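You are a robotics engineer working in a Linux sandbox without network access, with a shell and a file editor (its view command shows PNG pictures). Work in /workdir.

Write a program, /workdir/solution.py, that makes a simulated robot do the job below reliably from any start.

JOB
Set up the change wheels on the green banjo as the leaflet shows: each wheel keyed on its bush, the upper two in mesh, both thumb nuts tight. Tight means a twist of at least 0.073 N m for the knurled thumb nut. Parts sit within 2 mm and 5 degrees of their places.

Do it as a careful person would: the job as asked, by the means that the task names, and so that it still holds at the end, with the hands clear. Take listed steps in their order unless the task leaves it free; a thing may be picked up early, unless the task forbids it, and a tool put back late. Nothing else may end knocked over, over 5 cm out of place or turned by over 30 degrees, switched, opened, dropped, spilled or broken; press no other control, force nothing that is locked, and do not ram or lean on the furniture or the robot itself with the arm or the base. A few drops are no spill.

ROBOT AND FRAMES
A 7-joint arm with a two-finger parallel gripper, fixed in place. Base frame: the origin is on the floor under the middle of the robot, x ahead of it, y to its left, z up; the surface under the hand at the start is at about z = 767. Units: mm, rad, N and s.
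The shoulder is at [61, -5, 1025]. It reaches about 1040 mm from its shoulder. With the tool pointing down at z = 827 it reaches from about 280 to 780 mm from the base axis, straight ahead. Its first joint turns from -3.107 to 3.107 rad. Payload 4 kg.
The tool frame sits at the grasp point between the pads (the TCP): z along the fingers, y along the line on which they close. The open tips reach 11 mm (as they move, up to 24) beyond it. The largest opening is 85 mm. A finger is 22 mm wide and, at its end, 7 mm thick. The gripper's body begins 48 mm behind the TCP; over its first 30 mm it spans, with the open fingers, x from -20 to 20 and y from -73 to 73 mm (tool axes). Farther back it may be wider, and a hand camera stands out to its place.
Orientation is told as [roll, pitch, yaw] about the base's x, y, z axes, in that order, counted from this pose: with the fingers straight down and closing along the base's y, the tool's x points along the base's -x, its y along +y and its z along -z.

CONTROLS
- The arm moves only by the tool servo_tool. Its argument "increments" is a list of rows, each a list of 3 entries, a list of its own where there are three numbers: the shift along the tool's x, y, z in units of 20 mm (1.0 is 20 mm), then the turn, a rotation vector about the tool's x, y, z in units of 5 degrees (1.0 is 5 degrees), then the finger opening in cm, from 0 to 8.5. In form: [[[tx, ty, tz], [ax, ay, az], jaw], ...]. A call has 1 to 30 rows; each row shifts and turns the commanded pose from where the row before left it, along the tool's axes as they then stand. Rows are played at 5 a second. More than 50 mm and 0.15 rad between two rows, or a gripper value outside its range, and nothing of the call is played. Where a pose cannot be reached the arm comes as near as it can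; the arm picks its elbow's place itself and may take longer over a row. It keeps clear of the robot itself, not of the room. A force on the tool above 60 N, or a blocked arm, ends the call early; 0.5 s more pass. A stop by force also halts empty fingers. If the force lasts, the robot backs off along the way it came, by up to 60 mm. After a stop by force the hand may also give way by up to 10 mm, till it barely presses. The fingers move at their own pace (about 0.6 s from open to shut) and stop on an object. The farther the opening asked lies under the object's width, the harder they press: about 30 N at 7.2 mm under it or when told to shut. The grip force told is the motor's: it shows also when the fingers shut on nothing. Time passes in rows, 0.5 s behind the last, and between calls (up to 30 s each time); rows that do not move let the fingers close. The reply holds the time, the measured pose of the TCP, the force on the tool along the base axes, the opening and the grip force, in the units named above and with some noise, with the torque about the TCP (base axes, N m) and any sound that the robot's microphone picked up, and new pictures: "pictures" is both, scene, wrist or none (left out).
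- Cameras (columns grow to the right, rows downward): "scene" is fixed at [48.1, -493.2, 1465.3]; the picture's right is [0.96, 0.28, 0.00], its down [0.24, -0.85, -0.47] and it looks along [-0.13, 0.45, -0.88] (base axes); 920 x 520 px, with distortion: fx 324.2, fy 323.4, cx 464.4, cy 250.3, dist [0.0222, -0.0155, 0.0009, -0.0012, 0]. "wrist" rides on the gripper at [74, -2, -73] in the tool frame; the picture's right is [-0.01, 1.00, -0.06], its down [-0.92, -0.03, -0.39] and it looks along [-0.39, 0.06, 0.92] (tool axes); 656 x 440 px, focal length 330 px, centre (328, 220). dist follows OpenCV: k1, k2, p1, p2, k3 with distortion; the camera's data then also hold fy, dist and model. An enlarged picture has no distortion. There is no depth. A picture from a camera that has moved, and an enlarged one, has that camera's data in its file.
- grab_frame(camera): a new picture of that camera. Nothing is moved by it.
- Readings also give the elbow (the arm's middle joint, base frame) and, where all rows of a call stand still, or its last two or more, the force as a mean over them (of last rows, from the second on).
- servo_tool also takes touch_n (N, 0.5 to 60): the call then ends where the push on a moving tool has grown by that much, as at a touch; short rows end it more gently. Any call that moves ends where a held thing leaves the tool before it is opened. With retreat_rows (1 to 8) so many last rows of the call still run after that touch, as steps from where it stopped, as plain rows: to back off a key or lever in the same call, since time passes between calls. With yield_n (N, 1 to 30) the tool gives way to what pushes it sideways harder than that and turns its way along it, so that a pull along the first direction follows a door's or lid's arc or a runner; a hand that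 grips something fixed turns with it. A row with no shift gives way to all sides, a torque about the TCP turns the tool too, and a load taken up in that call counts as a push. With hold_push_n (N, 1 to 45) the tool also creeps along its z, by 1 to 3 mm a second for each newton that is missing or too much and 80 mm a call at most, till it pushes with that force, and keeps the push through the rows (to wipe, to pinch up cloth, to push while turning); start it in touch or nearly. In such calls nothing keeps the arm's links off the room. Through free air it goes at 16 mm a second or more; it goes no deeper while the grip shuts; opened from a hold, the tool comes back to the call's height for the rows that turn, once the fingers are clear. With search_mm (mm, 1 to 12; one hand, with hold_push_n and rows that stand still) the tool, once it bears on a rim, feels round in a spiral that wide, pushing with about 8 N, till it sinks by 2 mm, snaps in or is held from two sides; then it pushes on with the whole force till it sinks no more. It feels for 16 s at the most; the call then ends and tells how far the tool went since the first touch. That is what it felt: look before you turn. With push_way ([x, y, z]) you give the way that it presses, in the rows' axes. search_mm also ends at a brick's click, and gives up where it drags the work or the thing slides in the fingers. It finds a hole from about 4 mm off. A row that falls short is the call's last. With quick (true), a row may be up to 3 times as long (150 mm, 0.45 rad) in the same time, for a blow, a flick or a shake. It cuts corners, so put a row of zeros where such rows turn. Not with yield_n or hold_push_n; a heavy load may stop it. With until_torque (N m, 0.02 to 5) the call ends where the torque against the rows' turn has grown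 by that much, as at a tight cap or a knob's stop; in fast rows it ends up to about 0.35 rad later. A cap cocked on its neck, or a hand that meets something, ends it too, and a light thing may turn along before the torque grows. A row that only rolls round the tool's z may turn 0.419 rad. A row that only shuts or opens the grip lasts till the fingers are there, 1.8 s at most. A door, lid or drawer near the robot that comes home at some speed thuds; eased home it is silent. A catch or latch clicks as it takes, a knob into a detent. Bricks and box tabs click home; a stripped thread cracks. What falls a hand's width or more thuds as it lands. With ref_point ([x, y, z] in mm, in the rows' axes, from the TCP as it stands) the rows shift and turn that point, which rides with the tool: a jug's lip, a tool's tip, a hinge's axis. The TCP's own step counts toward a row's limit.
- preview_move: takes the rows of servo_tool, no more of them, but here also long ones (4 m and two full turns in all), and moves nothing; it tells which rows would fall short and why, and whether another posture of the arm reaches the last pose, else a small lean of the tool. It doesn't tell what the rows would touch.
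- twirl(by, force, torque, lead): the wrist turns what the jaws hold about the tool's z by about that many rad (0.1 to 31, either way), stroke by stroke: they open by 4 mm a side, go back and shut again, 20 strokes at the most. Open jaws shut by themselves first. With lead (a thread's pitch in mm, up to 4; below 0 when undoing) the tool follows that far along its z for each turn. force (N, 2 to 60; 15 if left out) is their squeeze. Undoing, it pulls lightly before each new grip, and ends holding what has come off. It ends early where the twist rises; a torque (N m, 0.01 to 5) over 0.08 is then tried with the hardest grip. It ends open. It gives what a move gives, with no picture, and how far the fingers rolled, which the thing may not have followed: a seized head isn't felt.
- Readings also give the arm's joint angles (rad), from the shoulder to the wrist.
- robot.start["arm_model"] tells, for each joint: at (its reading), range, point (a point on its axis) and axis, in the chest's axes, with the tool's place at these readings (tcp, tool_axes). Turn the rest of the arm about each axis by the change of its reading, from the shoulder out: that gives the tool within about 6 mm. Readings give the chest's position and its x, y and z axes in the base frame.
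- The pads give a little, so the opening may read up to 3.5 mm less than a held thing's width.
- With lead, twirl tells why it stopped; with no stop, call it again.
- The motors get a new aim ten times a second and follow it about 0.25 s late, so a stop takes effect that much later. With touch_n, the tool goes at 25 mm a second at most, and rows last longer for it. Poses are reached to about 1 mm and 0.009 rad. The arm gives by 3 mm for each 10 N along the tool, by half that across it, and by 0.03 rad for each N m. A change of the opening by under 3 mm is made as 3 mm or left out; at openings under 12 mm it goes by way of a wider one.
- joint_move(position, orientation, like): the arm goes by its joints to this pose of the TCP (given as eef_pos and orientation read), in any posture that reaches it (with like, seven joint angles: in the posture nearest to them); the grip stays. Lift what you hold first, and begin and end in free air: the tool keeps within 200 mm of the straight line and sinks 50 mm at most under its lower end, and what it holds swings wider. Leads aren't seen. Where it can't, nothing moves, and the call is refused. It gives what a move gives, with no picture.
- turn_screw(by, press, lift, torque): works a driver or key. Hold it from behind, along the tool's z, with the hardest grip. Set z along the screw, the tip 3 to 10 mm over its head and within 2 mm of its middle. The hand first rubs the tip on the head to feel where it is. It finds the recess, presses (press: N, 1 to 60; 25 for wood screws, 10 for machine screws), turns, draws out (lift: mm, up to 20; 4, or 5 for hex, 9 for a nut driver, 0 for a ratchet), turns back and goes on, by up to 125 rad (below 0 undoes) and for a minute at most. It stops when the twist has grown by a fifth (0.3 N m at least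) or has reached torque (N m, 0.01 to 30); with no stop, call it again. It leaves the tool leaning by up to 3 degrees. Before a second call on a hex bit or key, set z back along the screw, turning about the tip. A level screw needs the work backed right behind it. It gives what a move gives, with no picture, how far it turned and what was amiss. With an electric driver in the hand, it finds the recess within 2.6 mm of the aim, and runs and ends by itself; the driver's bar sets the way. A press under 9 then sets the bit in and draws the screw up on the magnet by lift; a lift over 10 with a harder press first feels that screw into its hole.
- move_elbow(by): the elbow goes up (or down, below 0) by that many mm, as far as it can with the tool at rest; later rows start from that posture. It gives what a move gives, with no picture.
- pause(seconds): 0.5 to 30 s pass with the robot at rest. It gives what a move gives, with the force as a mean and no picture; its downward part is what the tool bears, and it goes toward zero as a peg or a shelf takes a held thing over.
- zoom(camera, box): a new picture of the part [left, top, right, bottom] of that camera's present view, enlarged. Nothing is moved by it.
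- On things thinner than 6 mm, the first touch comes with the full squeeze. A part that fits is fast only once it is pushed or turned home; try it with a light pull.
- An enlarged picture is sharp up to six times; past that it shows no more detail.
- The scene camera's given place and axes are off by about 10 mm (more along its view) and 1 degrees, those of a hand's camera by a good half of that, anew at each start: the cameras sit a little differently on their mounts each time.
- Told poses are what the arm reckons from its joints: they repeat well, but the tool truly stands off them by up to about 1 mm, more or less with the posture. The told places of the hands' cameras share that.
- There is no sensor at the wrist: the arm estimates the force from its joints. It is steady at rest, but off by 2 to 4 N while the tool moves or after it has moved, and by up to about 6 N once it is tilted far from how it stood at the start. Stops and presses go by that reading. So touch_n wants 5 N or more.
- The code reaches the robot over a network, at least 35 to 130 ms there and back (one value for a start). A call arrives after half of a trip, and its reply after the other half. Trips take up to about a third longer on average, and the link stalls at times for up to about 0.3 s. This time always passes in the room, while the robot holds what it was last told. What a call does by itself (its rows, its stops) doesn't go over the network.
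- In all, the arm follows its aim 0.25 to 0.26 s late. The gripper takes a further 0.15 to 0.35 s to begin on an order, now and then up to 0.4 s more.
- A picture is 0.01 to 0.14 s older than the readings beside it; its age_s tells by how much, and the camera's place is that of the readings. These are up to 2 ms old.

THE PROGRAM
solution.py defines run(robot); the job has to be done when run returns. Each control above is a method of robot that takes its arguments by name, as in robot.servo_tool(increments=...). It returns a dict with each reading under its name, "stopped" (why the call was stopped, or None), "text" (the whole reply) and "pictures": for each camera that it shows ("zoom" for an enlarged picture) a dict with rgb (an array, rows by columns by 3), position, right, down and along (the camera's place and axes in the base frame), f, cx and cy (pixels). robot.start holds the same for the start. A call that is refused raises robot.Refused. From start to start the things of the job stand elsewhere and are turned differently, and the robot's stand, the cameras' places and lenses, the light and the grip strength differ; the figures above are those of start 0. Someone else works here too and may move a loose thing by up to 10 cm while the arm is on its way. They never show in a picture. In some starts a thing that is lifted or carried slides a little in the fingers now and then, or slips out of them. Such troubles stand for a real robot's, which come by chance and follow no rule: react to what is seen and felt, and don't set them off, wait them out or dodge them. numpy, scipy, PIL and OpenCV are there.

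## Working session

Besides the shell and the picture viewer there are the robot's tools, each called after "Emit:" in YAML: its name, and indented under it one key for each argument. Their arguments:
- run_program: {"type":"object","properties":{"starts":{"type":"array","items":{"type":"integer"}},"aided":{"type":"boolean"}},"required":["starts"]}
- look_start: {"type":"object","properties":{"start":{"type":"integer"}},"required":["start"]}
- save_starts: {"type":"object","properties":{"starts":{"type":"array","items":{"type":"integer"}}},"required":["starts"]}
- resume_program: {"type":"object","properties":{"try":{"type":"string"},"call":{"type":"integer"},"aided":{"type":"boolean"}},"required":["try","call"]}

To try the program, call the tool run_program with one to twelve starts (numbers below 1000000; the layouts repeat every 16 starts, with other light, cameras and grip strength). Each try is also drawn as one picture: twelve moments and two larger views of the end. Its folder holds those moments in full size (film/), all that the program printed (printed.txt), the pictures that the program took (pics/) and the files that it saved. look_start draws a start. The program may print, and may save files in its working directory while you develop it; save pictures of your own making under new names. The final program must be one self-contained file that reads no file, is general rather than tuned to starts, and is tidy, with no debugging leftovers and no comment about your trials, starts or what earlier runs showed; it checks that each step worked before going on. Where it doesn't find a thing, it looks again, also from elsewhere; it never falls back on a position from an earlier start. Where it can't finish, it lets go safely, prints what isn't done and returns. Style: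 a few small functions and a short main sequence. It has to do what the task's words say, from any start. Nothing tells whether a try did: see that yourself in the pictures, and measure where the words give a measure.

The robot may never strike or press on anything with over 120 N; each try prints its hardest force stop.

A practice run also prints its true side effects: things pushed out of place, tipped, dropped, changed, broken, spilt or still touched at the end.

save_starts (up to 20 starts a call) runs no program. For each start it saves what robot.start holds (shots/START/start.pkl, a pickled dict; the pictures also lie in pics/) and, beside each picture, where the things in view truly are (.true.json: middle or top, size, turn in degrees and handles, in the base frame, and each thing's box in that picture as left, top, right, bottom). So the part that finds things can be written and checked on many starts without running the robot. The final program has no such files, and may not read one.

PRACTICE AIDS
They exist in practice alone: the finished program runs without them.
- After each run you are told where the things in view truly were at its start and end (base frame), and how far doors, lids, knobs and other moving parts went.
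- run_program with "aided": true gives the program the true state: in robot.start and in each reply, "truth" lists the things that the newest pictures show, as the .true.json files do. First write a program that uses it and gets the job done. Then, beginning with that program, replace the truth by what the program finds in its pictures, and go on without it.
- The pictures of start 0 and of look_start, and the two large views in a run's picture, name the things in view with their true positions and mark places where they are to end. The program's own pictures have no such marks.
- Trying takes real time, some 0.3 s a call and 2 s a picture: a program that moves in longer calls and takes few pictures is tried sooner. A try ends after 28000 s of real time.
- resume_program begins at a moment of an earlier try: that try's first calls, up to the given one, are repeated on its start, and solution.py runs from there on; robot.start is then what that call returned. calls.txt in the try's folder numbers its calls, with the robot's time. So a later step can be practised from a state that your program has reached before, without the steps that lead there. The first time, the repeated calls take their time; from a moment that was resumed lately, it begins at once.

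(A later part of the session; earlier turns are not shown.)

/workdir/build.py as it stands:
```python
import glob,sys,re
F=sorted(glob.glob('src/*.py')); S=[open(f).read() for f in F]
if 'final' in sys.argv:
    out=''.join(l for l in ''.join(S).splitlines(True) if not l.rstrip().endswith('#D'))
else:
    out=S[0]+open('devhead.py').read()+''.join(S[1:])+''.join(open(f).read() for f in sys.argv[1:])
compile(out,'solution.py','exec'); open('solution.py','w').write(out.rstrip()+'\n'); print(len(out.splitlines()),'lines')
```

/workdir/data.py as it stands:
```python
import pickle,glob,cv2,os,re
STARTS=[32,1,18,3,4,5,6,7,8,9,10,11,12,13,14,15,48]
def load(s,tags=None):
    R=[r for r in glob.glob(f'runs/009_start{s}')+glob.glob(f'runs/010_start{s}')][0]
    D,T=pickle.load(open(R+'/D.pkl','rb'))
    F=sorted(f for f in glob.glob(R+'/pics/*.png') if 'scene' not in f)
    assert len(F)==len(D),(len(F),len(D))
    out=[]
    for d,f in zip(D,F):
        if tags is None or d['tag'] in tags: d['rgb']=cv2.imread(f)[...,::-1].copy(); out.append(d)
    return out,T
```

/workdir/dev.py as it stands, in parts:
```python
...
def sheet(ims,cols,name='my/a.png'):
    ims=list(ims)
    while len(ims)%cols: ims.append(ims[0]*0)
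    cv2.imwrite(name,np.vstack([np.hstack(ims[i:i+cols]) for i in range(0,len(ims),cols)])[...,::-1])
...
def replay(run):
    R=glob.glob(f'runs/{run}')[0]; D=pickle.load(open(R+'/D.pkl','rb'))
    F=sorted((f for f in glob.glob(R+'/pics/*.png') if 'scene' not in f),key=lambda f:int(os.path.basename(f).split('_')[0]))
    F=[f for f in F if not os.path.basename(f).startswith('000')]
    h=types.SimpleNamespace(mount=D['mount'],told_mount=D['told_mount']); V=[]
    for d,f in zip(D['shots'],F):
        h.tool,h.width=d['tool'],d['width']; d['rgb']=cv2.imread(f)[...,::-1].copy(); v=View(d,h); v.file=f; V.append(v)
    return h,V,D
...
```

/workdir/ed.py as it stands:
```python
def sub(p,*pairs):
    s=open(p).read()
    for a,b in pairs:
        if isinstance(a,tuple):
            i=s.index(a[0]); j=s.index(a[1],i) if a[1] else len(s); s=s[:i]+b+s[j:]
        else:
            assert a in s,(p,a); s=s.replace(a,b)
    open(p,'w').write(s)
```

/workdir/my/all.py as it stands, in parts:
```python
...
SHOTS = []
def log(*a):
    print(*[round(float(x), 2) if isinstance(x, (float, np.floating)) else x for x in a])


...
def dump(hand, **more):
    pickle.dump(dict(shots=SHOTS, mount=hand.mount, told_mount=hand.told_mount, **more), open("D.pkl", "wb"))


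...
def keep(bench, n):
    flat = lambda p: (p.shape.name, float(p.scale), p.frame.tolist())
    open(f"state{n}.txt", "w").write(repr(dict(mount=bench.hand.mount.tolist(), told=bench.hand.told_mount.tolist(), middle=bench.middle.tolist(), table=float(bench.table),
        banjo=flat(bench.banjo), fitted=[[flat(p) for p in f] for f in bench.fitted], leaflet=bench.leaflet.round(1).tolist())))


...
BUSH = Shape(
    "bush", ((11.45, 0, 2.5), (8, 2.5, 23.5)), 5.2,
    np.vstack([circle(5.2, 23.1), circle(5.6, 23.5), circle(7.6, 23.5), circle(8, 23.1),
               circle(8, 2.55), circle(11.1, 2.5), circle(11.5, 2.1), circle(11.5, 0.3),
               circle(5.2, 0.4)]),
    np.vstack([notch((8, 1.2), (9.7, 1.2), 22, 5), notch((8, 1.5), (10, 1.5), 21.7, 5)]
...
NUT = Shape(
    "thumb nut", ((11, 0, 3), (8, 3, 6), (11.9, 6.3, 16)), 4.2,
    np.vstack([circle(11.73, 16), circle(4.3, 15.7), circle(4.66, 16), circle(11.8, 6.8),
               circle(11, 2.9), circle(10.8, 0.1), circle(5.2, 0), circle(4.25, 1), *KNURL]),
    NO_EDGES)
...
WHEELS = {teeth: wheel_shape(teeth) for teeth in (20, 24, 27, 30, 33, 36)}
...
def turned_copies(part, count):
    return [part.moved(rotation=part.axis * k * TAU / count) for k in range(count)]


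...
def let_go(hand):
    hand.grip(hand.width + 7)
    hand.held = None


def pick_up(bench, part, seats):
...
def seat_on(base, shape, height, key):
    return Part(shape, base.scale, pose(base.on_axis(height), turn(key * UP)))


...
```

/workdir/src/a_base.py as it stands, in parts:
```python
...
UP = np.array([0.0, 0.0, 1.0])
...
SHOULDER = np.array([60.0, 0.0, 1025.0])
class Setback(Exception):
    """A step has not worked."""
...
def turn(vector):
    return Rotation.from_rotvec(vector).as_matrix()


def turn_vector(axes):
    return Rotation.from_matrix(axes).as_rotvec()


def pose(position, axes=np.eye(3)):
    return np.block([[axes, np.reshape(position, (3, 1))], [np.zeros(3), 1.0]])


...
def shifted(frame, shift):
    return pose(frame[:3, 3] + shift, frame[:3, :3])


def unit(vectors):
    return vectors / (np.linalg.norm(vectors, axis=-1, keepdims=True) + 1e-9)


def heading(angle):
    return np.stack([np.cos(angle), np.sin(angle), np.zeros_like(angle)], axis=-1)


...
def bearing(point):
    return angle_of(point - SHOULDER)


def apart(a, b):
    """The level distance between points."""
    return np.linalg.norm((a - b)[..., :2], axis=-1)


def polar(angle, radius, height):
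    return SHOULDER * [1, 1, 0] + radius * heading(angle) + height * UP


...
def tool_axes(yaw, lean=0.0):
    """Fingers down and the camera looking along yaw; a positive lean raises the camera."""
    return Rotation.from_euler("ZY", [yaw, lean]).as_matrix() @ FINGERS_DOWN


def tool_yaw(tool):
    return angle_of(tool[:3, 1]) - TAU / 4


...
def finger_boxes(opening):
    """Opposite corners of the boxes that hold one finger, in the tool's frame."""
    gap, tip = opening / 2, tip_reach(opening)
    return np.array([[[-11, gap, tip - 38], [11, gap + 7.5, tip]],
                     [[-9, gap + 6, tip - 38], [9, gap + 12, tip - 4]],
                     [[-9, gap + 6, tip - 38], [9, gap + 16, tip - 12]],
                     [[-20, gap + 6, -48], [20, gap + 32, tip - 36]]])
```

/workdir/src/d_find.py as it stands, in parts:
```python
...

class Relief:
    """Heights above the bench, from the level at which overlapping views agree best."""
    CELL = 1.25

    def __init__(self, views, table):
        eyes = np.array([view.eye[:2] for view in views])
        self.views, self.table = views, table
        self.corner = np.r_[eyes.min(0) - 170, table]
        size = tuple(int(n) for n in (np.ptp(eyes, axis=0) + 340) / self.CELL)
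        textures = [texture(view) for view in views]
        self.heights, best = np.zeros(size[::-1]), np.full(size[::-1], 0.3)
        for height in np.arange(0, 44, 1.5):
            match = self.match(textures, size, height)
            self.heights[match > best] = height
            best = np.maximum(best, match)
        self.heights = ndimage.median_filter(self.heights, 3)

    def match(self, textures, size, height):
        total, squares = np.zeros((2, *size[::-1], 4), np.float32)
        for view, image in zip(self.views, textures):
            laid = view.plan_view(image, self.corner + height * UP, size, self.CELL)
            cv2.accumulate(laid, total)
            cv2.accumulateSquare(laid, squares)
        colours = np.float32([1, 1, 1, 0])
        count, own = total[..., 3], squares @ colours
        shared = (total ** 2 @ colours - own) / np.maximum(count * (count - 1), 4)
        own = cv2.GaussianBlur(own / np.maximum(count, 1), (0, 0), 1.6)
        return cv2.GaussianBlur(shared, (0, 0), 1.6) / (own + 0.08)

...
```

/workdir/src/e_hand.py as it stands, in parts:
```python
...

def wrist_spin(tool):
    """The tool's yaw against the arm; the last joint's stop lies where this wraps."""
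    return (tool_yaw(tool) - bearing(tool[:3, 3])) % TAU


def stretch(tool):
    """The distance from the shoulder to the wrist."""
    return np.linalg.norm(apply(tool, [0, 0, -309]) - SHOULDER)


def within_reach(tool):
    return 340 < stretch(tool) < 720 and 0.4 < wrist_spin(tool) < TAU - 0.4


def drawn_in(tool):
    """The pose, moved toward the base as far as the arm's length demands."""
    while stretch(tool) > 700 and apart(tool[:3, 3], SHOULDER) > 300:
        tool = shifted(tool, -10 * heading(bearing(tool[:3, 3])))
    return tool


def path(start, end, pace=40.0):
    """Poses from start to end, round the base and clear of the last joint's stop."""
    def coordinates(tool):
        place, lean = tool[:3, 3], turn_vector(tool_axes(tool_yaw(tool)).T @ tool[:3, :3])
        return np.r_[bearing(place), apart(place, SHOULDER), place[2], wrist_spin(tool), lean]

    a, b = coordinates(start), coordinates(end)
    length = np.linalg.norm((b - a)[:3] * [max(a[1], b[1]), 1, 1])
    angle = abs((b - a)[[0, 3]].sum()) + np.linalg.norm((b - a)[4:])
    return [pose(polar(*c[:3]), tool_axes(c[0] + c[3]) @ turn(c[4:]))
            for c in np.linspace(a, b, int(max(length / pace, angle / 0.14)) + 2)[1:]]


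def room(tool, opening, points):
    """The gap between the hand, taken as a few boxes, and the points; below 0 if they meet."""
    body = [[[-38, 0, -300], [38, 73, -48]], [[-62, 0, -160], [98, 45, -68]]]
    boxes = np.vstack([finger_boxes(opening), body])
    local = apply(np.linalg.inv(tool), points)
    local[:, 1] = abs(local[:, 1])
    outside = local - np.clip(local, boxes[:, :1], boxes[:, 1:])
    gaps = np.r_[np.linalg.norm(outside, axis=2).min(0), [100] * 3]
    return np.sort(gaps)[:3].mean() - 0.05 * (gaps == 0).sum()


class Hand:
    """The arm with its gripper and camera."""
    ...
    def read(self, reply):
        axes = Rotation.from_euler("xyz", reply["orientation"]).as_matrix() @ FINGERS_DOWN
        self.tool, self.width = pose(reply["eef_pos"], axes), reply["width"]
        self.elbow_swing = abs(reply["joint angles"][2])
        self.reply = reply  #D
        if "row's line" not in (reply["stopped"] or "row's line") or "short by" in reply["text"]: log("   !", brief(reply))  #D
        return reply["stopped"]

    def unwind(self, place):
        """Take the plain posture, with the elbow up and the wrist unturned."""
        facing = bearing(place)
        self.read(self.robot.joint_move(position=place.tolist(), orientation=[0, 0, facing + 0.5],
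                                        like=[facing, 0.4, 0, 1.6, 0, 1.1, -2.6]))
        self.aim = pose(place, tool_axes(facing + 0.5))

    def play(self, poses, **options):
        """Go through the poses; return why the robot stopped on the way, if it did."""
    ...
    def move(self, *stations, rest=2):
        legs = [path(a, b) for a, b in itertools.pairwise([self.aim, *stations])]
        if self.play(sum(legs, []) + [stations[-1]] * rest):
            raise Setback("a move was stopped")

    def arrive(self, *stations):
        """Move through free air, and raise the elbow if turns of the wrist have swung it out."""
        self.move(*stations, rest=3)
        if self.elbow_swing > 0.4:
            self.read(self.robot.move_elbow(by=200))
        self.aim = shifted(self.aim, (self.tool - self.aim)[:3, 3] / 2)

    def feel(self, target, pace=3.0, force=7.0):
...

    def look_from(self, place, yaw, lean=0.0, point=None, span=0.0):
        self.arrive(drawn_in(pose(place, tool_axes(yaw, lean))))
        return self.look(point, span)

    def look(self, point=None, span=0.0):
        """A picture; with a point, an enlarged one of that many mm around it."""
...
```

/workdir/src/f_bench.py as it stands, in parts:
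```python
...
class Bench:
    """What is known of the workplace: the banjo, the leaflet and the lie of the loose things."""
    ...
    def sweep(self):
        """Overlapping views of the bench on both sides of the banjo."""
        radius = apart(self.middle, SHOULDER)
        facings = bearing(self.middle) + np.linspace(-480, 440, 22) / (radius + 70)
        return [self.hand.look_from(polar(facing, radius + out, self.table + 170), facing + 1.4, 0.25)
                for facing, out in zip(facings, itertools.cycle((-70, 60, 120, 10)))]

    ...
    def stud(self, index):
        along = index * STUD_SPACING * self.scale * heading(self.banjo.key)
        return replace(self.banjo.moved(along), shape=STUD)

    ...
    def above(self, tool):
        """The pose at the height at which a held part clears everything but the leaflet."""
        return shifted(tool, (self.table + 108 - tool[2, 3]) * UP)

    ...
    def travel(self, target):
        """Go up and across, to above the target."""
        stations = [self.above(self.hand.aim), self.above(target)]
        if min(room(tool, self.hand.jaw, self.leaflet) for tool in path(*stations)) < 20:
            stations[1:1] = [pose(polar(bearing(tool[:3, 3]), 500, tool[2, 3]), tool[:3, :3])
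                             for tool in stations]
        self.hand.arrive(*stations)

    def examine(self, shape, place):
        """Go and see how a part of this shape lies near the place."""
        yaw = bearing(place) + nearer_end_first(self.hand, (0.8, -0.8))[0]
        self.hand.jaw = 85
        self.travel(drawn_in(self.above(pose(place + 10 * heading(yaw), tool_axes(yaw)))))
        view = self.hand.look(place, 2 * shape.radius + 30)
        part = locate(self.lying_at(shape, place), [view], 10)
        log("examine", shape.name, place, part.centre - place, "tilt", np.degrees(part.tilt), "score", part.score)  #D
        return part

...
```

View /workdir/my/a.png

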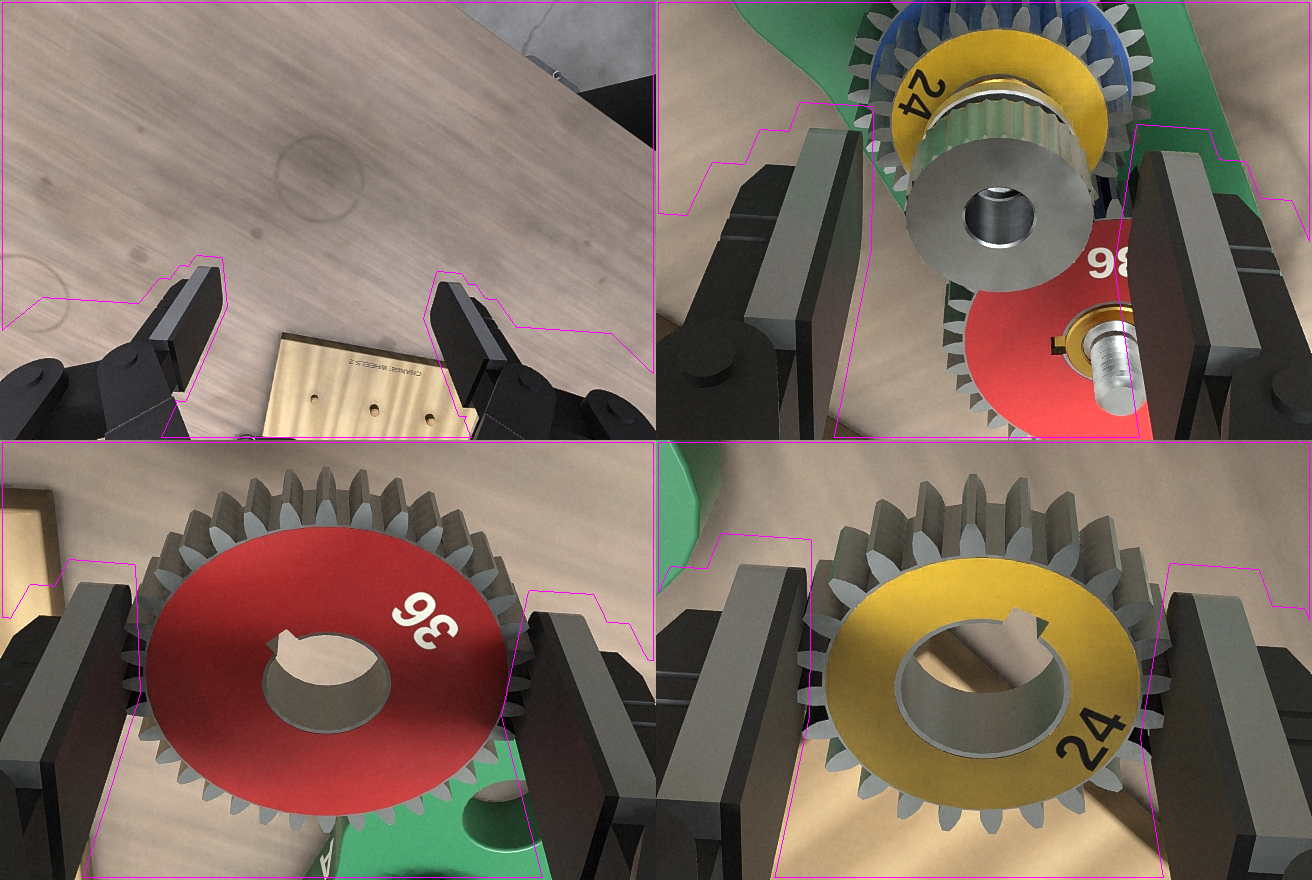

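```bash
cd /workdir && python - <<'E'
from ed import sub
sub('src/a_base.py',("[[-20, gap + 6, -48], [20, gap + 32, tip - 36]]","[[-20, 0.9 * gap, -48], [20, gap + 32, tip - 36]]"))
sub('src/d_find.py',
 (("        self.heights, best = np.zeros(size[::-1])","    def match"),'''        self.heights, best = np.zeros(size[::-1], np.float32), np.zeros(size[::-1])
        for height in np.arange(0, 44, 1.5):
            match = self.match(textures, size, height)
            merit = (match > 0.3) * (match - 0.004 * height)
            self.heights[merit > best] = height
            best = np.maximum(best, merit)
        gaps, nearest = ndimage.distance_transform_edt(best == 0, return_indices=True)
        filled = cv2.medianBlur(self.heights[tuple(nearest)] * (gaps < 15), 3)
        self.heights = cv2.dilate(cv2.erode(filled, disc(9)), disc(5))

'''),
 ("class Relief:",'''def disc(size):
    return cv2.getStructuringElement(cv2.MORPH_ELLIPSE, (size, size))


class Relief:'''))
sub('src/e_hand.py',
 (("def drawn_in","def room"),'''def drawn_in(tool):
    """The pose, moved toward the base as far as the arm's length demands."""
    for _ in range(3):
        tool = shifted(tool, min(LONGEST - stretch(tool), 0) * heading(bearing(tool[:3, 3])))
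    return tool


def path(start, end, pace=45.0):
    """Poses from start to end, round the base and clear of the last joint's stop."""
    def coordinates(tool):
        place, lean = tool[:3, 3], turn_vector(tool_axes(tool_yaw(tool)).T @ tool[:3, :3])
        return np.r_[bearing(place), apart(place, SHOULDER), place[2], wrist_spin(tool), lean]

    count = 1
    while True:
        way = [drawn_in(pose(polar(*c[:3]), tool_axes(c[0] + c[3]) @ turn(c[4:])))
               for c in np.linspace(coordinates(start), coordinates(end), count + 1)]
        longest = np.max([np.divide(offset(a, b), (pace, 0.14)) for a, b in itertools.pairwise(way)])
        if longest <= 1:
            return way[1:] if offset(start, way[0])[0] < 1 else way
        count = int(count * longest) + 1


'''),
 ("return 340 < stretch(tool) < 720 and","return 340 < stretch(tool) < LONGEST - 5 and"),
 ("def wrist_spin","LONGEST = 725  # from the shoulder to the wrist\n\n\ndef wrist_spin"),
 ('''        self.elbow_swing = abs(reply["joint angles"][2])
''','''        self.joints = reply["joint angles"]
'''),
 ('''        return reply["stopped"]
''','''        return "out of reach" if "out of reach" in reply["text"] else reply["stopped"]
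'''),
 ("if self.elbow_swing > 0.4:","if abs(self.joints[2]) > 0.4:"),
 ('''        if self.play(sum(legs, []) + [stations[-1]] * rest):
            raise Setback("a move was stopped")
''','''        stop = self.play(sum(legs, []) + legs[-1][-1:] * rest)
        if stop:
            raise Setback(f"a move was stopped: {stop}")
'''),
 ('''        self.aim = shifted(self.aim, (self.tool - self.aim)[:3, 3] / 2)
''','''        lag = np.linalg.inv(self.aim) @ self.tool
        self.aim = self.aim @ pose(lag[:3, 3] / 2, turn(turn_vector(lag[:3, :3]) / 2))
'''),
 ("self.arrive(drawn_in(pose(place, tool_axes(yaw, lean))))","self.arrive(pose(place, tool_axes(yaw, lean)))"),
 ("    def look_from",'''    def twirl(self, **options):
        """Turn what is between the fingers, rise off it and roll back; True if it went tight."""
        roll = self.joints[6]
        stop = self.read(self.robot.twirl(**options))
        log("twirl", options, self.tool[:3, 3] - self.aim[:3, 3], self.reply["fingers rolled"], stop)  #D
        self.aim, self.jaw, self.held = self.tool, self.width, None
        clear, back = shifted(self.aim, 20 * UP), roll - self.joints[6]
        self.play([clear] * 2 + [clear @ pose([0, 0, 0], turn(angle * UP))
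                                 for angle in np.linspace(0, back, int(abs(back) / 0.14) + 2)])
        return "rose to the torque" in (stop or "")

    def look_from'''),
 ('if "row\'s line" not in (reply["stopped"] or "row\'s line") or','if not any(w in (reply["stopped"] or "row\'s line") for w in ("row\'s line", "rose to the")) or'))
sub('src/a_base.py',("def unit(",'''def offset(a, b):
    """The distance and the angle between two poses."""
    step = np.linalg.inv(a) @ b
    return np.linalg.norm(step[:3, 3]), np.linalg.norm(turn_vector(step[:3, :3]))


def unit('''))
sub('src/f_bench.py',("self.travel(drawn_in(self.above(pose(place + 10 * heading(yaw), tool_axes(yaw)))))","self.travel(pose(place + 10 * heading(yaw), tool_axes(yaw)))"))
open('x5.py','w').write('''NAMES={'keyed bush':BUSH,'knurled thumb nut':NUT,'thirty tooth wheel':WHEELS[30],'thirty-six tooth wheel':WHEELS[36],'twenty tooth wheel':WHEELS[20],'twenty-four tooth wheel':WHEELS[24],'twenty-seven tooth wheel':WHEELS[27],'thirty-three tooth wheel':WHEELS[33]}
class Spy(Counted):
    T = []
    def grab_frame(self, **k):
        r = self.robot.grab_frame(**k); self.n += 1
        for t in r["truth"]:
            if t["name"] in NAMES and not any(u["name"] == t["name"] and np.linalg.norm(np.subtract(u["centre"], t["centre"])) < 8 for u in self.T): self.T.append(t)
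        return r
def run(robot):
    robot = Spy(robot)
    hand = Hand(robot)
    start = hand.tool[:3, 3]
    rng = np.random.default_rng(int(abs(start.sum() * 10))); E = {}
    try:
        hand.unwind(polar(bearing(start), 420, start[2]))
        bench = Bench(hand, start); keep(bench, 0)
        E["before"] = list(robot.T)
        for t in list(robot.T):
            try:
                shape = NAMES[t["name"]]
                part = bench.examine(shape, np.array(t["centre"]))
                if part.score < 0.45: continue
                pick_up(bench, part, turned_copies(seat_on(bench.stud(0), shape, 0, 0), 4))
                goal = part.centre + rng.uniform(0.2, 1.1) * (bench.middle - part.centre) + rng.normal(0, 20, 3)
                lean = 1.25 if shape.teeth in (27,) else 0
                tool = pose(goal, tool_axes(bearing(goal) + (1.8 if lean else rng.uniform(1, 5)), lean))
                if lean: hand.move(shifted(bench.above(tool), 30 * UP))
                else:
                    P = path(hand.aim, bench.above(tool)); hand.play(P[:-4]) if len(P) > 4 else None
                    hand.jaw = hand.width + 10; hand.play(P[-4:])
                let_go(hand); hand.move(hand.aim, rest=6)
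            except Setback as e:
                log("SETBACK", e); hand.jaw = 85; hand.move(bench.above(hand.aim))
        hand.jaw = 85; hand.held = None; robot.T = []
        n = len(SHOTS); bench.sweep(); E["sweep"] = (n, len(SHOTS)); E["after"] = list(robot.T); E["close"] = []
        for t in list(robot.T):
            shape, place = NAMES[t["name"]], np.array(t["centre"]); n = len(SHOTS)
            yaw = bearing(place) + 0.8
            for side in (-55, 55, 0):
                bench.travel(pose(place + turn(yaw * UP) @ [10 - abs(side) / 2, side, 0], tool_axes(yaw)))
                hand.look(place, 2 * shape.radius + 30)
            E["close"].append((t, n)); print(t["name"], t["centre"], t["tilt"])
    finally:
        dump(hand, **E)
''')
E
python build.py x5.py
```

```text
1327 lines
```

Emit:
run_program:
  starts: [2,7,13,32]
  aided: true

```text
start 2: the program ran to its end; ended at 526 s after 365 calls; force stops 0; side effects: train nut a was dropped, not set down; picture: runs/024_start2/film.png
truly, at the start (base frame, mm): gear banjo middle [526.0, -356.0, 725.0], turned 134.0 degrees; keyed bush middle [375.0, -451.0, 721.0], turned -74.0 degrees; keyed bush middle [382.0, -524.0, 721.0], turned 45.0 degrees; thirty tooth wheel middle [639.0, -99.0, 714.0], turned 136.0 degrees; twenty-four tooth wheel middle [448.0, -437.0, 714.0], turned -151.0 degrees; twenty tooth wheel middle [702.0, -226.0, 714.0], turned 137.0 degrees; thirty-six tooth wheel middle [704.0, -95.0, 712.0], turned 54.0 degrees; knurled thumb nut middle [523.0, -477.0, 706.0], turned -69.0 degrees; knurled thumb nut middle [295.0, -563.0, 706.0], turned -66.0 degrees; bush and nut board middle [395.0, -516.0, 707.0], turned -149.0 degrees; thirty-three tooth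 wheel middle [428.0, -572.0, 714.0], turned -143.0 degrees
truly, at the end (base frame, mm): gear banjo middle [526.0, -356.0, 725.0], turned 134.0 degrees; keyed bush middle [473.0, -433.0, 708.0], turned 130.0 degrees; keyed bush middle [491.0, -379.0, 707.0], turned 39.0 degrees; thirty tooth wheel middle [612.0, -173.0, 720.0], turned -173.0 degrees; twenty-four tooth wheel middle [477.0, -378.0, 715.0], turned 117.0 degrees; twenty tooth wheel middle [578.0, -332.0, 703.0], turned -63.0 degrees; thirty-six tooth wheel middle [651.0, -174.0, 722.0], turned -5.0 degrees; knurled thumb nut middle [503.0, -377.0, 723.0], turned -128.0 degrees; knurled thumb nut middle [320.0, -536.0, 717.0], turned -70.0 degrees; twenty-seven tooth wheel middle [606.0, -207.0, 714.0], turned -111.0 degrees; change wheel board middle [668.0, -193.0, 707.0], turned -125.0 degrees; change wheel train leaflet middle [776.0, -470.0, 826.0], turned -131.0 degrees; thirty-three tooth wheel middle [460.0, -550.0, 714.0], turned 77.0 degrees; bush and nut board middle [395.0, -516.0, 707.0], turned -149.0 degrees
score 0.98
grasp 20 tooth wheel spin 0.69 lean 0.0 room 15.26 cost 0.27
  again [0.37 0.08 0.13] key -0.0 score 1.02
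grasp 20 tooth wheel spin 0.69 lean 0.0 room 16.09 cost 0.27
  held [ 0.35 -0.38 20.64] [ 0.26 -1.   -0.06] tilt [-0.15 -0.41] key 0.14 score 0.84 w 31.3
examine 36 tooth wheel [704. -95. 712.] [-0.66  0.16  0.45] tilt 21.88 score 0.84
grasp 36 tooth wheel spin 3.64 lean -0.3 room 3.63 cost 2.24
  again [ 0.43 -0.09  0.08] key 0.06 score 0.94
grasp 36 tooth wheel spin 3.64 lean -0.31 room 3.61 cost 1.9
  held [-0.35 -0.35 17.64] [ 0.42 -0.02  0.16] tilt [ 0.3  -0.22] key -0.03 score 0.87 w 54.4
examine thumb nut [ 523. -477.  706.] [-0.59 -0.56  0.76] tilt 0.0 score 0.62
grasp thumb nut spin 3.0 lean 0.0 room 1.57 cost 4.34
  again [ 0.95 -0.5  -0.18] key -0.68 score 0.79
grasp thumb nut spin 2.99 lean 0.0 room 4.12 cost 1.0
  held [-0.07 -0.37 21.94] [ 0.01 -0.11  0.52] tilt [-0.14  0.1 ] key 0.0 score 0.8 w 22.7
examine thumb nut [ 295. -563.  706.] [-0.7  -0.49  1.02] tilt 0.0 score 0.71
grasp thumb nut spin 1.55 lean 0.0 room -0.65 cost 11.88
  again [ 0.36 -0.38 -0.45] key 0.15 score 0.7
grasp thumb nut spin 1.56 lean 0.0 room -0.6 cost 11.61
  held [ 0.34 -0.39 21.33] [ 0.2  -0.52  0.51] tilt [-0.07 -0.05] key -0.01 score 0.75 w 22.3
examine 33 tooth wheel [ 428. -572.  714.] [-0.46 -0.45  0.5 ] tilt 0.27 score 0.82
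grasp 33 tooth wheel spin 0.55 lean -0.0 room 27.36 cost 0.22
  again [ 0.    0.33 -0.04] key 0.0 score 0.83
grasp 33 tooth wheel spin 0.55 lean -0.0 room 27.05 cost 0.22
  held [ 0.32 -0.4  18.25] [ 0.23 -0.46  0.2 ] tilt [-0.24  0.13] key -0.05 score 0.85 w 50.0
examine 27 tooth wheel [ 606. -206.  714.] [-0.62 -0.76  1.19] tilt 0.33 score 0.76
grasp 27 tooth wheel spin 3.61 lean -0.0 room 32.49 cost 0.23
  again [ 0.64 -0.43 -0.49] key 0.01 score 0.8
grasp 27 tooth wheel spin 4.08 lean -0.01 room 44.3 cost 0.1
  again [-0.02  0.3  -0.05] key -0.02 score 0.81
grasp 27 tooth wheel spin 4.08 lean -0.01 room 71.42 cost 0.1
SETBACK the fingers met something beside the 27 tooth wheel
keyed bush [473.0, -433.0, 708.0] 100
keyed bush [491.0, -379.0, 707.0] 99
thirty tooth wheel [612.0, -173.0, 720.0] 17
twenty-four tooth wheel [477.0, -378.0, 715.0] 54
twenty tooth wheel [578.0, -332.0, 703.0] 180
thirty-six tooth wheel [651.0, -174.0, 722.0] 19
knurled thumb nut [503.0, -377.0, 723.0] 0
knurled thumb nut [320.0, -536.0, 717.0] 0
thirty-three tooth wheel [460.0, -550.0, 714.0] 0
twenty-seven tooth wheel [606.0, -207.0, 714.0] 0

start 7: the program ran to its end; ended at 555 s after 386 calls; force stops 0; side effects: train nut a was dropped, not set down; picture: runs/024_start7/film.png
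truly, at the start (base frame, mm): gear banjo middle [461.0, -407.0, 818.0], turned 127.0 degrees; keyed bush middle [326.0, -534.0, 814.0], turned -83.0 degrees; keyed bush middle [266.0, -490.0, 814.0], turned -146.0 degrees; thirty tooth wheel middle [645.0, -321.0, 807.0], turned -65.0 degrees; twenty-four tooth wheel middle [373.0, -557.0, 807.0], turned 73.0 degrees; twenty tooth wheel middle [670.0, -411.0, 807.0], turned -69.0 degrees; thirty-six tooth wheel middle [731.0, -236.0, 807.0], turned -123.0 degrees; knurled thumb nut middle [436.0, -586.0, 810.0], turned 83.0 degrees; knurled thumb nut middle [226.0, -709.0, 801.0], turned 138.0 degrees
truly, at the end (base frame, mm): gear banjo middle [461.0, -407.0, 818.0], turned 127.0 degrees; keyed bush middle [382.0, -472.0, 801.0], turned -173.0 degrees; keyed bush middle [239.0, -557.0, 814.0], turned -141.0 degrees; thirty tooth wheel middle [586.0, -348.0, 807.0], turned -58.0 degrees; twenty-four tooth wheel middle [410.0, -502.0, 794.0], turned -122.0 degrees; twenty tooth wheel middle [586.0, -411.0, 807.0], turned -76.0 degrees; thirty-six tooth wheel middle [642.0, -291.0, 807.0], turned -97.0 degrees; knurled thumb nut middle [430.0, -579.0, 810.0], turned 45.0 degrees; knurled thumb nut middle [405.0, -535.0, 801.0], turned 127.0 degrees; twenty-seven tooth wheel middle [490.0, -347.0, 794.0], turned 94.0 degrees; change wheel board middle [643.0, -296.0, 798.0], turned -154.0 degrees; thirty-three tooth wheel middle [388.0, -573.0, 807.0], turned 79.0 degrees; bush and nut board middle [299.0, -603.0, 799.0], turned -132.0 degrees; change wheel train leaflet middle [592.0, -686.0, 929.0], turned -140.0 degrees
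w 40.7
examine 20 tooth wheel [ 670. -411.  807.] [-0.58  0.36  0.83] tilt 0.13 score 0.94
grasp 20 tooth wheel spin 3.63 lean 0.27 room 6.84 cost 5.1
  again [ 0.53 -0.38 -0.52] key 0.04 score 0.96
grasp 20 tooth wheel spin 3.63 lean 0.27 room 6.74 cost 4.93
  held [-0.71 -0.2  24.25] [-0.02  0.43  0.17] tilt [15.15  0.8 ] key -0.03 score 0.91 w 34.4
examine 36 tooth wheel [ 731. -236.  807.] [-0.    0.07  0.21] tilt 0.11 score 0.84
grasp 36 tooth wheel spin 3.69 lean 0.13 room 6.09 cost 5.05
  again [ 0.33 -0.1  -0.14] key -0.08 score 0.96
grasp 36 tooth wheel spin 3.87 lean 0.13 room 6.76 cost 4.8
  held [-0.44 -0.18 18.38] [-0.06  0.27  0.35] tilt [7.55 0.27] key 0.05 score 0.89 w 60.1
examine thumb nut [ 436. -586.  810.] [0.29 0.57 1.36] tilt 0.0 score 0.71
grasp thumb nut spin 4.81 lean 0.0 room 2.85 cost 2.7
  again [ 0.37 -0.25 -0.22] key 0.54 score 0.72
grasp thumb nut spin 4.81 lean 0.0 room 4.87 cost 1.07
  held [ 1.07 -0.17 24.17] [-0.16 -0.37  0.51] tilt [0.02 0.17] key -0.0 score 0.74 w 25.2
examine thumb nut [ 226. -709.  801.] [-0.01  0.52  1.04] tilt 89.44 score 0.55
grasp thumb nut spin 5.33 lean -0.27 room -0.3 cost 18.04
  again [-0.08 -0.56 -0.88] key 0.26 score 0.6
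grasp thumb nut spin 5.33 lean -0.27 room -0.25 cost 17.9
  held [ 3.45 -0.14 18.09] [ 0.69 -0.51 -0.39] tilt [-55.42  -0.44] key -0.05 score 0.71 w 24.4
examine 33 tooth wheel [ 353. -650.  807.] [ 0.14 -0.44  0.07] tilt 0.49 score 0.84
grasp 33 tooth wheel spin 0.81 lean -0.14 room 6.27 cost 4.86
  again [-0.11 -0.14 -0.14] key -0.03 score 0.86
grasp 33 tooth wheel spin 0.81 lean -0.14 room 6.36 cost 4.84
  held [ 0.11 -0.26 18.38] [ 0.54 -1.15  0.28] tilt [-7.79 -0.4 ] key 0.02 score 0.82 w 55.2
examine 27 tooth wheel [ 577. -276.  807.] [0.59 0.08 0.51] tilt 0.05 score 0.92
grasp 27 tooth wheel spin 4.63 lean 0.0 room 34.49 cost 0.12
  again [-0.03 -0.08 -0.17] key -0.04 score 0.95
grasp 27 tooth wheel spin 4.63 lean 0.0 room 34.4 cost 0.12
  held [ 0.05 -0.27 19.75] [ 0.17 -0.52  0.39] tilt [ 0.19 -0.03] key -0.01 score 0.88 w 45.6
keyed bush [382.0, -472.0, 801.0] 0
keyed bush [239.0, -557.0, 814.0] 0
thirty tooth wheel [586.0, -348.0, 807.0] 0
twenty-four tooth wheel [410.0, -502.0, 794.0] 0
twenty tooth wheel [586.0, -411.0, 807.0] 0
thirty-six tooth wheel [642.0, -291.0, 807.0] 0
knurled thumb nut [430.0, -579.0, 810.0] 0
knurled thumb nut [405.0, -535.0, 801.0] 81
thirty-three tooth wheel [388.0, -573.0, 807.0] 0
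twenty-seven tooth wheel [490.0, -347.0, 794.0] 0

start 13: the program ran to its end; ended at 501 s after 343 calls; force stops 0; side effects: train wheel36 was dropped, not set down; picture: runs/024_start13/film.png
truly, at the start (base frame, mm): gear banjo middle [328.0, -445.0, 677.0], turned -5.0 degrees; keyed bush middle [229.0, -623.0, 673.0], turned -33.0 degrees; keyed bush middle [174.0, -538.0, 673.0], turned 77.0 degrees; thirty tooth wheel middle [470.0, -172.0, 666.0], turned 94.0 degrees; twenty-four tooth wheel middle [279.0, -554.0, 666.0], turned -72.0 degrees; twenty tooth wheel middle [497.0, -334.0, 666.0], turned 73.0 degrees; thirty-six tooth wheel middle [601.0, -278.0, 666.0], turned -108.0 degrees; knurled thumb nut middle [204.0, -719.0, 658.0], turned 124.0 degrees; knurled thumb nut middle [146.0, -639.0, 669.0], turned 37.0 degrees; twenty-seven tooth wheel middle [445.0, -296.0, 666.0], turned -104.0 degrees; change wheel board middle [503.0, -277.0, 659.0], turned -118.0 degrees; change wheel train leaflet middle [523.0, -627.0, 776.0], turned -129.0 degrees; thirty-three tooth wheel middle [279.0, -632.0, 666.0], turned -113.0 degrees
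truly, at the end (base frame, mm): gear banjo middle [328.0, -445.0, 677.0], turned -5.0 degrees; keyed bush middle [328.0, -581.0, 671.0], turned -115.0 degrees; keyed bush middle [270.0, -440.0, 662.0], turned -29.0 degrees; thirty tooth wheel middle [436.0, -251.0, 666.0], turned 80.0 degrees; twenty-four tooth wheel middle [273.0, -495.0, 655.0], turned -80.0 degrees; twenty tooth wheel middle [432.0, -379.0, 655.0], turned 110.0 degrees; thirty-six tooth wheel middle [495.0, -306.0, 666.0], turned -179.0 degrees; knurled thumb nut middle [204.0, -719.0, 658.0], turned 124.0 degrees; knurled thumb nut middle [183.0, -559.0, 669.0], turned 57.0 degrees; twenty-seven tooth wheel middle [445.0, -296.0, 666.0], turned -104.0 degrees; change wheel board middle [503.0, -277.0, 659.0], turned -118.0 degrees; change wheel train leaflet middle [523.0, -627.0, 776.0], turned -129.0 degrees; thirty-three tooth wheel middle [282.0, -596.0, 666.0], turned -89.0 degrees; bush and nut board middle [223.0, -600.0, 659.0], turned -119.0 degrees
 21.69] [-0.47 -0.61  0.32] tilt [-0.01  0.08] key 0.09 score 0.88 w 36.0
examine 20 tooth wheel [ 497. -334.  666.] [ 0.09 -0.47  1.18] tilt 0.16 score 0.98
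grasp 20 tooth wheel spin 1.78 lean 0.0 room 12.54 cost 0.11
  again [ 0.1  -0.19  0.09] key -0.02 score 0.94
grasp 20 tooth wheel spin 1.78 lean 0.0 room 12.75 cost 0.09
  held [-0.44  0.   24.31] [-0.73 -1.8   0.49] tilt [-0.01 -0.28] key 0.02 score 0.73 w 30.4
examine 36 tooth wheel [ 601. -278.  666.] [-0.14 -0.28  0.83] tilt 0.29 score 0.9
grasp 36 tooth wheel spin 3.21 lean 0.0 room 14.99 cost 0.27
  again [ 0.36 -0.5   0.09] key -0.04 score 0.93
grasp 36 tooth wheel spin 3.21 lean 0.0 room 14.6 cost 0.09
  held [-0.71  0.04 19.39] [-0.26  0.08  0.71] tilt [0.22 0.07] key 0.1 score 0.87 w 52.8
examine thumb nut [ 204. -719.  658.] [-0.49 -0.32  1.64] tilt 0.0 score 0.78
grasp thumb nut spin 0.44 lean -0.63 room -1.05 cost 17.29
  again [ 0.12  0.22 -0.89] key -0.4 score 0.76
grasp thumb nut spin 0.43 lean -0.63 room -1.35 cost 18.01
SETBACK the fingers met something beside the thumb nut
examine thumb nut [ 146. -639.  669.] [-0.12 -0.27  1.49] tilt 0.0 score 0.7
grasp thumb nut spin 1.05 lean 0.0 room 11.3 cost 0.13
  again [-0.17 -0.13  0.06] key 1.19 score 0.68
grasp thumb nut spin 1.07 lean 0.0 room 7.76 cost 0.57
  held [-0.24 -0.01 22.15] [-0.3  -0.33  0.7 ] tilt [-0.08  0.12] key 0.0 score 0.74 w 21.7
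examine 27 tooth wheel [ 445. -296.  666.] [ 0.14 -0.83  1.19] tilt 0.22 score 0.92
grasp 27 tooth wheel spin 1.69 lean -0.0 room 18.13 cost 0.1
  again [ 0.05 -0.23 -0.52] key -0.06 score 0.91
grasp 27 tooth wheel spin 1.92 lean 0.0 room 12.72 cost 0.1
SETBACK the fingers met something beside the 27 tooth wheel
examine 33 tooth wheel [ 279. -632.  666.] [-0.45 -0.43  1.  ] tilt 0.39 score 0.82
grasp 33 tooth wheel spin 0.73 lean -0.01 room 43.57 cost 0.03
  again [-0.12  0.11 -0.3 ] key 0.01 score 0.85
grasp 33 tooth wheel spin 0.54 lean -0.01 room 49.67 cost 0.03
  held [ 0.06 -0.04 19.38] [-0.25  0.14  0.28] tilt [-0.21  0.22] key 0.1 score 0.86 w 48.6
keyed bush [328.0, -581.0, 671.0] 100
keyed bush [270.0, -440.0, 662.0] 0
thirty tooth wheel [436.0, -251.0, 666.0] 0
twenty-four tooth wheel [273.0, -495.0, 655.0] 0
twenty tooth wheel [432.0, -379.0, 655.0] 0
thirty-six tooth wheel [495.0, -306.0, 666.0] 0
knurled thumb nut [204.0, -719.0, 658.0] 0
knurled thumb nut [183.0, -559.0, 669.0] 0
thirty-three tooth wheel [282.0, -596.0, 666.0] 0
twenty-seven tooth wheel [445.0, -296.0, 666.0] 0

start 32: the program ran to its end; ended at 489 s after 344 calls; force stops 0; side effects: train wheel30 was dropped, not set down; picture: runs/024_start32/film.png
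truly, at the start (base frame, mm): gear banjo middle [567.0, 85.0, 796.0], turned 26.0 degrees; keyed bush middle [703.0, -272.0, 779.0], turned -142.0 degrees; keyed bush middle [570.0, -135.0, 791.0], turned -37.0 degrees; thirty tooth wheel middle [500.0, 313.0, 784.0], turned 10.0 degrees; twenty-four tooth wheel middle [592.0, -85.0, 784.0], turned -163.0 degrees; twenty tooth wheel middle [705.0, 186.0, 784.0], turned 58.0 degrees; thirty-six tooth wheel middle [704.0, 324.0, 784.0], turned -30.0 degrees; knurled thumb nut middle [611.0, -203.0, 787.0], turned 1.0 degrees; knurled thumb nut middle [615.0, -285.0, 779.0], turned 12.0 degrees; bush and nut board middle [652.0, -156.0, 777.0], turned -76.0 degrees; thirty-three tooth wheel middle [721.0, -139.0, 784.0], turned -70.0 degrees; twenty-seven tooth wheel middle [554.0, 223.0, 784.0], turned -72.0 degrees
truly, at the end (base frame, mm): gear banjo middle [567.0, 85.0, 796.0], turned 26.0 degrees; keyed bush middle [610.0, 54.0, 777.0], turned 159.0 degrees; keyed bush middle [560.0, -59.0, 779.0], turned 39.0 degrees; thirty tooth wheel middle [509.0, 237.0, 784.0], turned -57.0 degrees; twenty-four tooth wheel middle [576.0, 54.0, 791.0], turned 172.0 degrees; twenty tooth wheel middle [678.0, 160.0, 772.0], turned 81.0 degrees; thirty-six tooth wheel middle [676.0, 247.0, 788.0], turned -17.0 degrees; knurled thumb nut middle [625.0, 6.0, 775.0], turned 11.0 degrees; knurled thumb nut middle [615.0, -285.0, 779.0], turned 12.0 degrees; twenty-seven tooth wheel middle [555.0, 224.0, 784.0], turned -73.0 degrees; change wheel board middle [597.0, 276.0, 776.0], turned -86.0 degrees; thirty-three tooth wheel middle [652.0, -25.0, 778.0], turned 117.0 degrees; change wheel train leaflet middle [894.0,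 34.0, 914.0], turned -87.0 degrees; bush and nut board middle [652.0, -156.0, 777.0], turned -76.0 degrees
5. 784.] [-0.78  0.9   1.95] tilt 0.14 score 0.94
grasp 24 tooth wheel spin 4.51 lean -0.0 room 9.49 cost 0.67
  again [ 0.91 -0.02  0.19] key 0.04 score 0.99
grasp 24 tooth wheel spin 4.51 lean -0.0 room 8.09 cost 0.65
  held [ 0.64 -0.36 21.72] [-0.09 -0.22  0.07] tilt [ 0.35 -0.25] key 0.04 score 0.89 w 40.0
examine 20 tooth wheel [705. 186. 784.] [-0.22 -1.25  2.43] tilt 0.0 score 0.98
grasp 20 tooth wheel spin 3.09 lean 0.0 room 9.03 cost 0.62
  again [ 1.49  0.99 -0.18] key 0.0 score 0.96
grasp 20 tooth wheel spin 3.09 lean 0.0 room 12.31 cost 0.07
  held [ 0.17 -0.37 19.86] [ 0.39 -0.23  0.42] tilt [0.17 0.01] key -0.03 score 0.71 w 33.6
examine 36 tooth wheel [704. 324. 784.] [-1.19 -0.61  1.94] tilt 0.13 score 0.83
grasp 36 tooth wheel spin 2.94 lean 0.13 room 13.91 cost 4.39
  again [1.86 0.16 0.22] key -0.07 score 0.97
grasp 36 tooth wheel spin 2.94 lean 0.13 room 15.16 cost 4.13
  held [-1.   -0.32 17.22] [-0.21  0.04  0.54] tilt [ 7.71 -0.07] key 0.05 score 0.9 w 58.8
examine thumb nut [ 611. -203.  787.] [-0.62  0.72  2.61] tilt 0.0 score 0.66
grasp thumb nut spin 5.45 lean 0.0 room -0.25 cost 10.84
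  again [-0.11  0.13  0.19] key 0.53 score 0.69
grasp thumb nut spin 5.46 lean 0.0 room -0.25 cost 10.83
  held [ 0.15 -0.41 23.52] [ 0.19 -0.27  0.62] tilt [-0.03 -0.01] key -0.01 score 0.75 w 24.8
examine thumb nut [ 615. -285.  779.] [0.2  1.1  1.91] tilt 90.63 score 0.36
examine 33 tooth wheel [ 721. -139.  784.] [-1.13  0.03  2.06] tilt 0.0 score 0.8
grasp 33 tooth wheel spin 5.79 lean 0.0 room 9.55 cost 0.53
  again [-0.07  0.04  0.04] key 0.01 score 0.85
grasp 33 tooth wheel spin 5.79 lean 0.0 room 9.63 cost 0.52
  held [ 0.08 -0.47 18.25] [-0.02 -0.72  0.55] tilt [0.14 0.17] key -0.03 score 0.74 w 54.0
examine 27 tooth wheel [554. 223. 784.] [ 0.36 -0.55  2.18] tilt 0.3 score 0.92
grasp 27 tooth wheel spin 0.69 lean -0.0 room 15.87 cost 0.03
  again [-0.1  -0.02 -0.37] key -0.01 score 0.94
grasp 27 tooth wheel spin 0.69 lean -0.0 room 15.98 cost 0.01
SETBACK the fingers met something beside the 27 tooth wheel
keyed bush [610.0, 54.0, 777.0] 100
keyed bush [560.0, -59.0, 779.0] 0
thirty tooth wheel [509.0, 237.0, 784.0] 0
twenty-four tooth wheel [576.0, 54.0, 791.0] 180
twenty tooth wheel [678.0, 160.0, 772.0] 0
thirty-six tooth wheel [676.0, 247.0, 788.0] 7
knurled thumb nut [625.0, 6.0, 775.0] 180
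knurled thumb nut [615.0, -285.0, 779.0] 90
thirty-three tooth wheel [652.0, -25.0, 778.0] 15
twenty-seven tooth wheel [555.0, 224.0, 784.0] 0
```

```bash
cd /workdir; ls runs | tail -4
```

```text
024_start13
024_start2
024_start32
024_start7
```

```bash
cd /workdir
cat > t7.py <<'E'
from dev import *
ims=[]
for s in (2,7,13,32):
    h,V,D=replay(f'024_start{s}')
    n=D['sweep'][0]
    for t,i in D['close']:
        if t['tilt']>3:
            im=V[i+2].rgb.copy(); cv2.putText(im,f"{s} {t['name'][:14]} {t['tilt']}",(5,30),0,1,(0,255,255),2); ims.append(cv2.resize(im,None,fx=.4,fy=.4,interpolation=cv2.INTER_AREA))
    if s in (2,32): ims.append(cv2.resize(V[n-1].rgb,None,fx=.4,fy=.4)); print(V[n-1].opening,V[n-1].tool[:3,3],V[n-1].file)
sheet(ims,5)
E
python t7.py; grep -n -A5 "^23[0-9] " runs/024_start32/calls.txt | head -20
```

```text
47.2 [ 606.41 -207.43  806.68] runs/024_start2/pics/296_zoom.png
51.2 [554.09 222.42 876.51] runs/024_start32/pics/272_zoom.png
230:230 362.7 s servo_tool
231:231 364.7 s servo_tool
232:232 367.9 s servo_tool
233:233 369.5 s move_elbow
234:234 369.6 s zoom
235:235 372.2 s servo_tool
236:236 372.3 s zoom
237:237 373.4 s servo_tool
238:238 377.2 s servo_tool
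239:239 378.6 s servo_tool
240-240 382.6 s servo_tool
241-241 384.1 s move_elbow
242-242 384.1 s grab_frame
243-243 386.1 s servo_tool
244-244 386.2 s grab_frame
```

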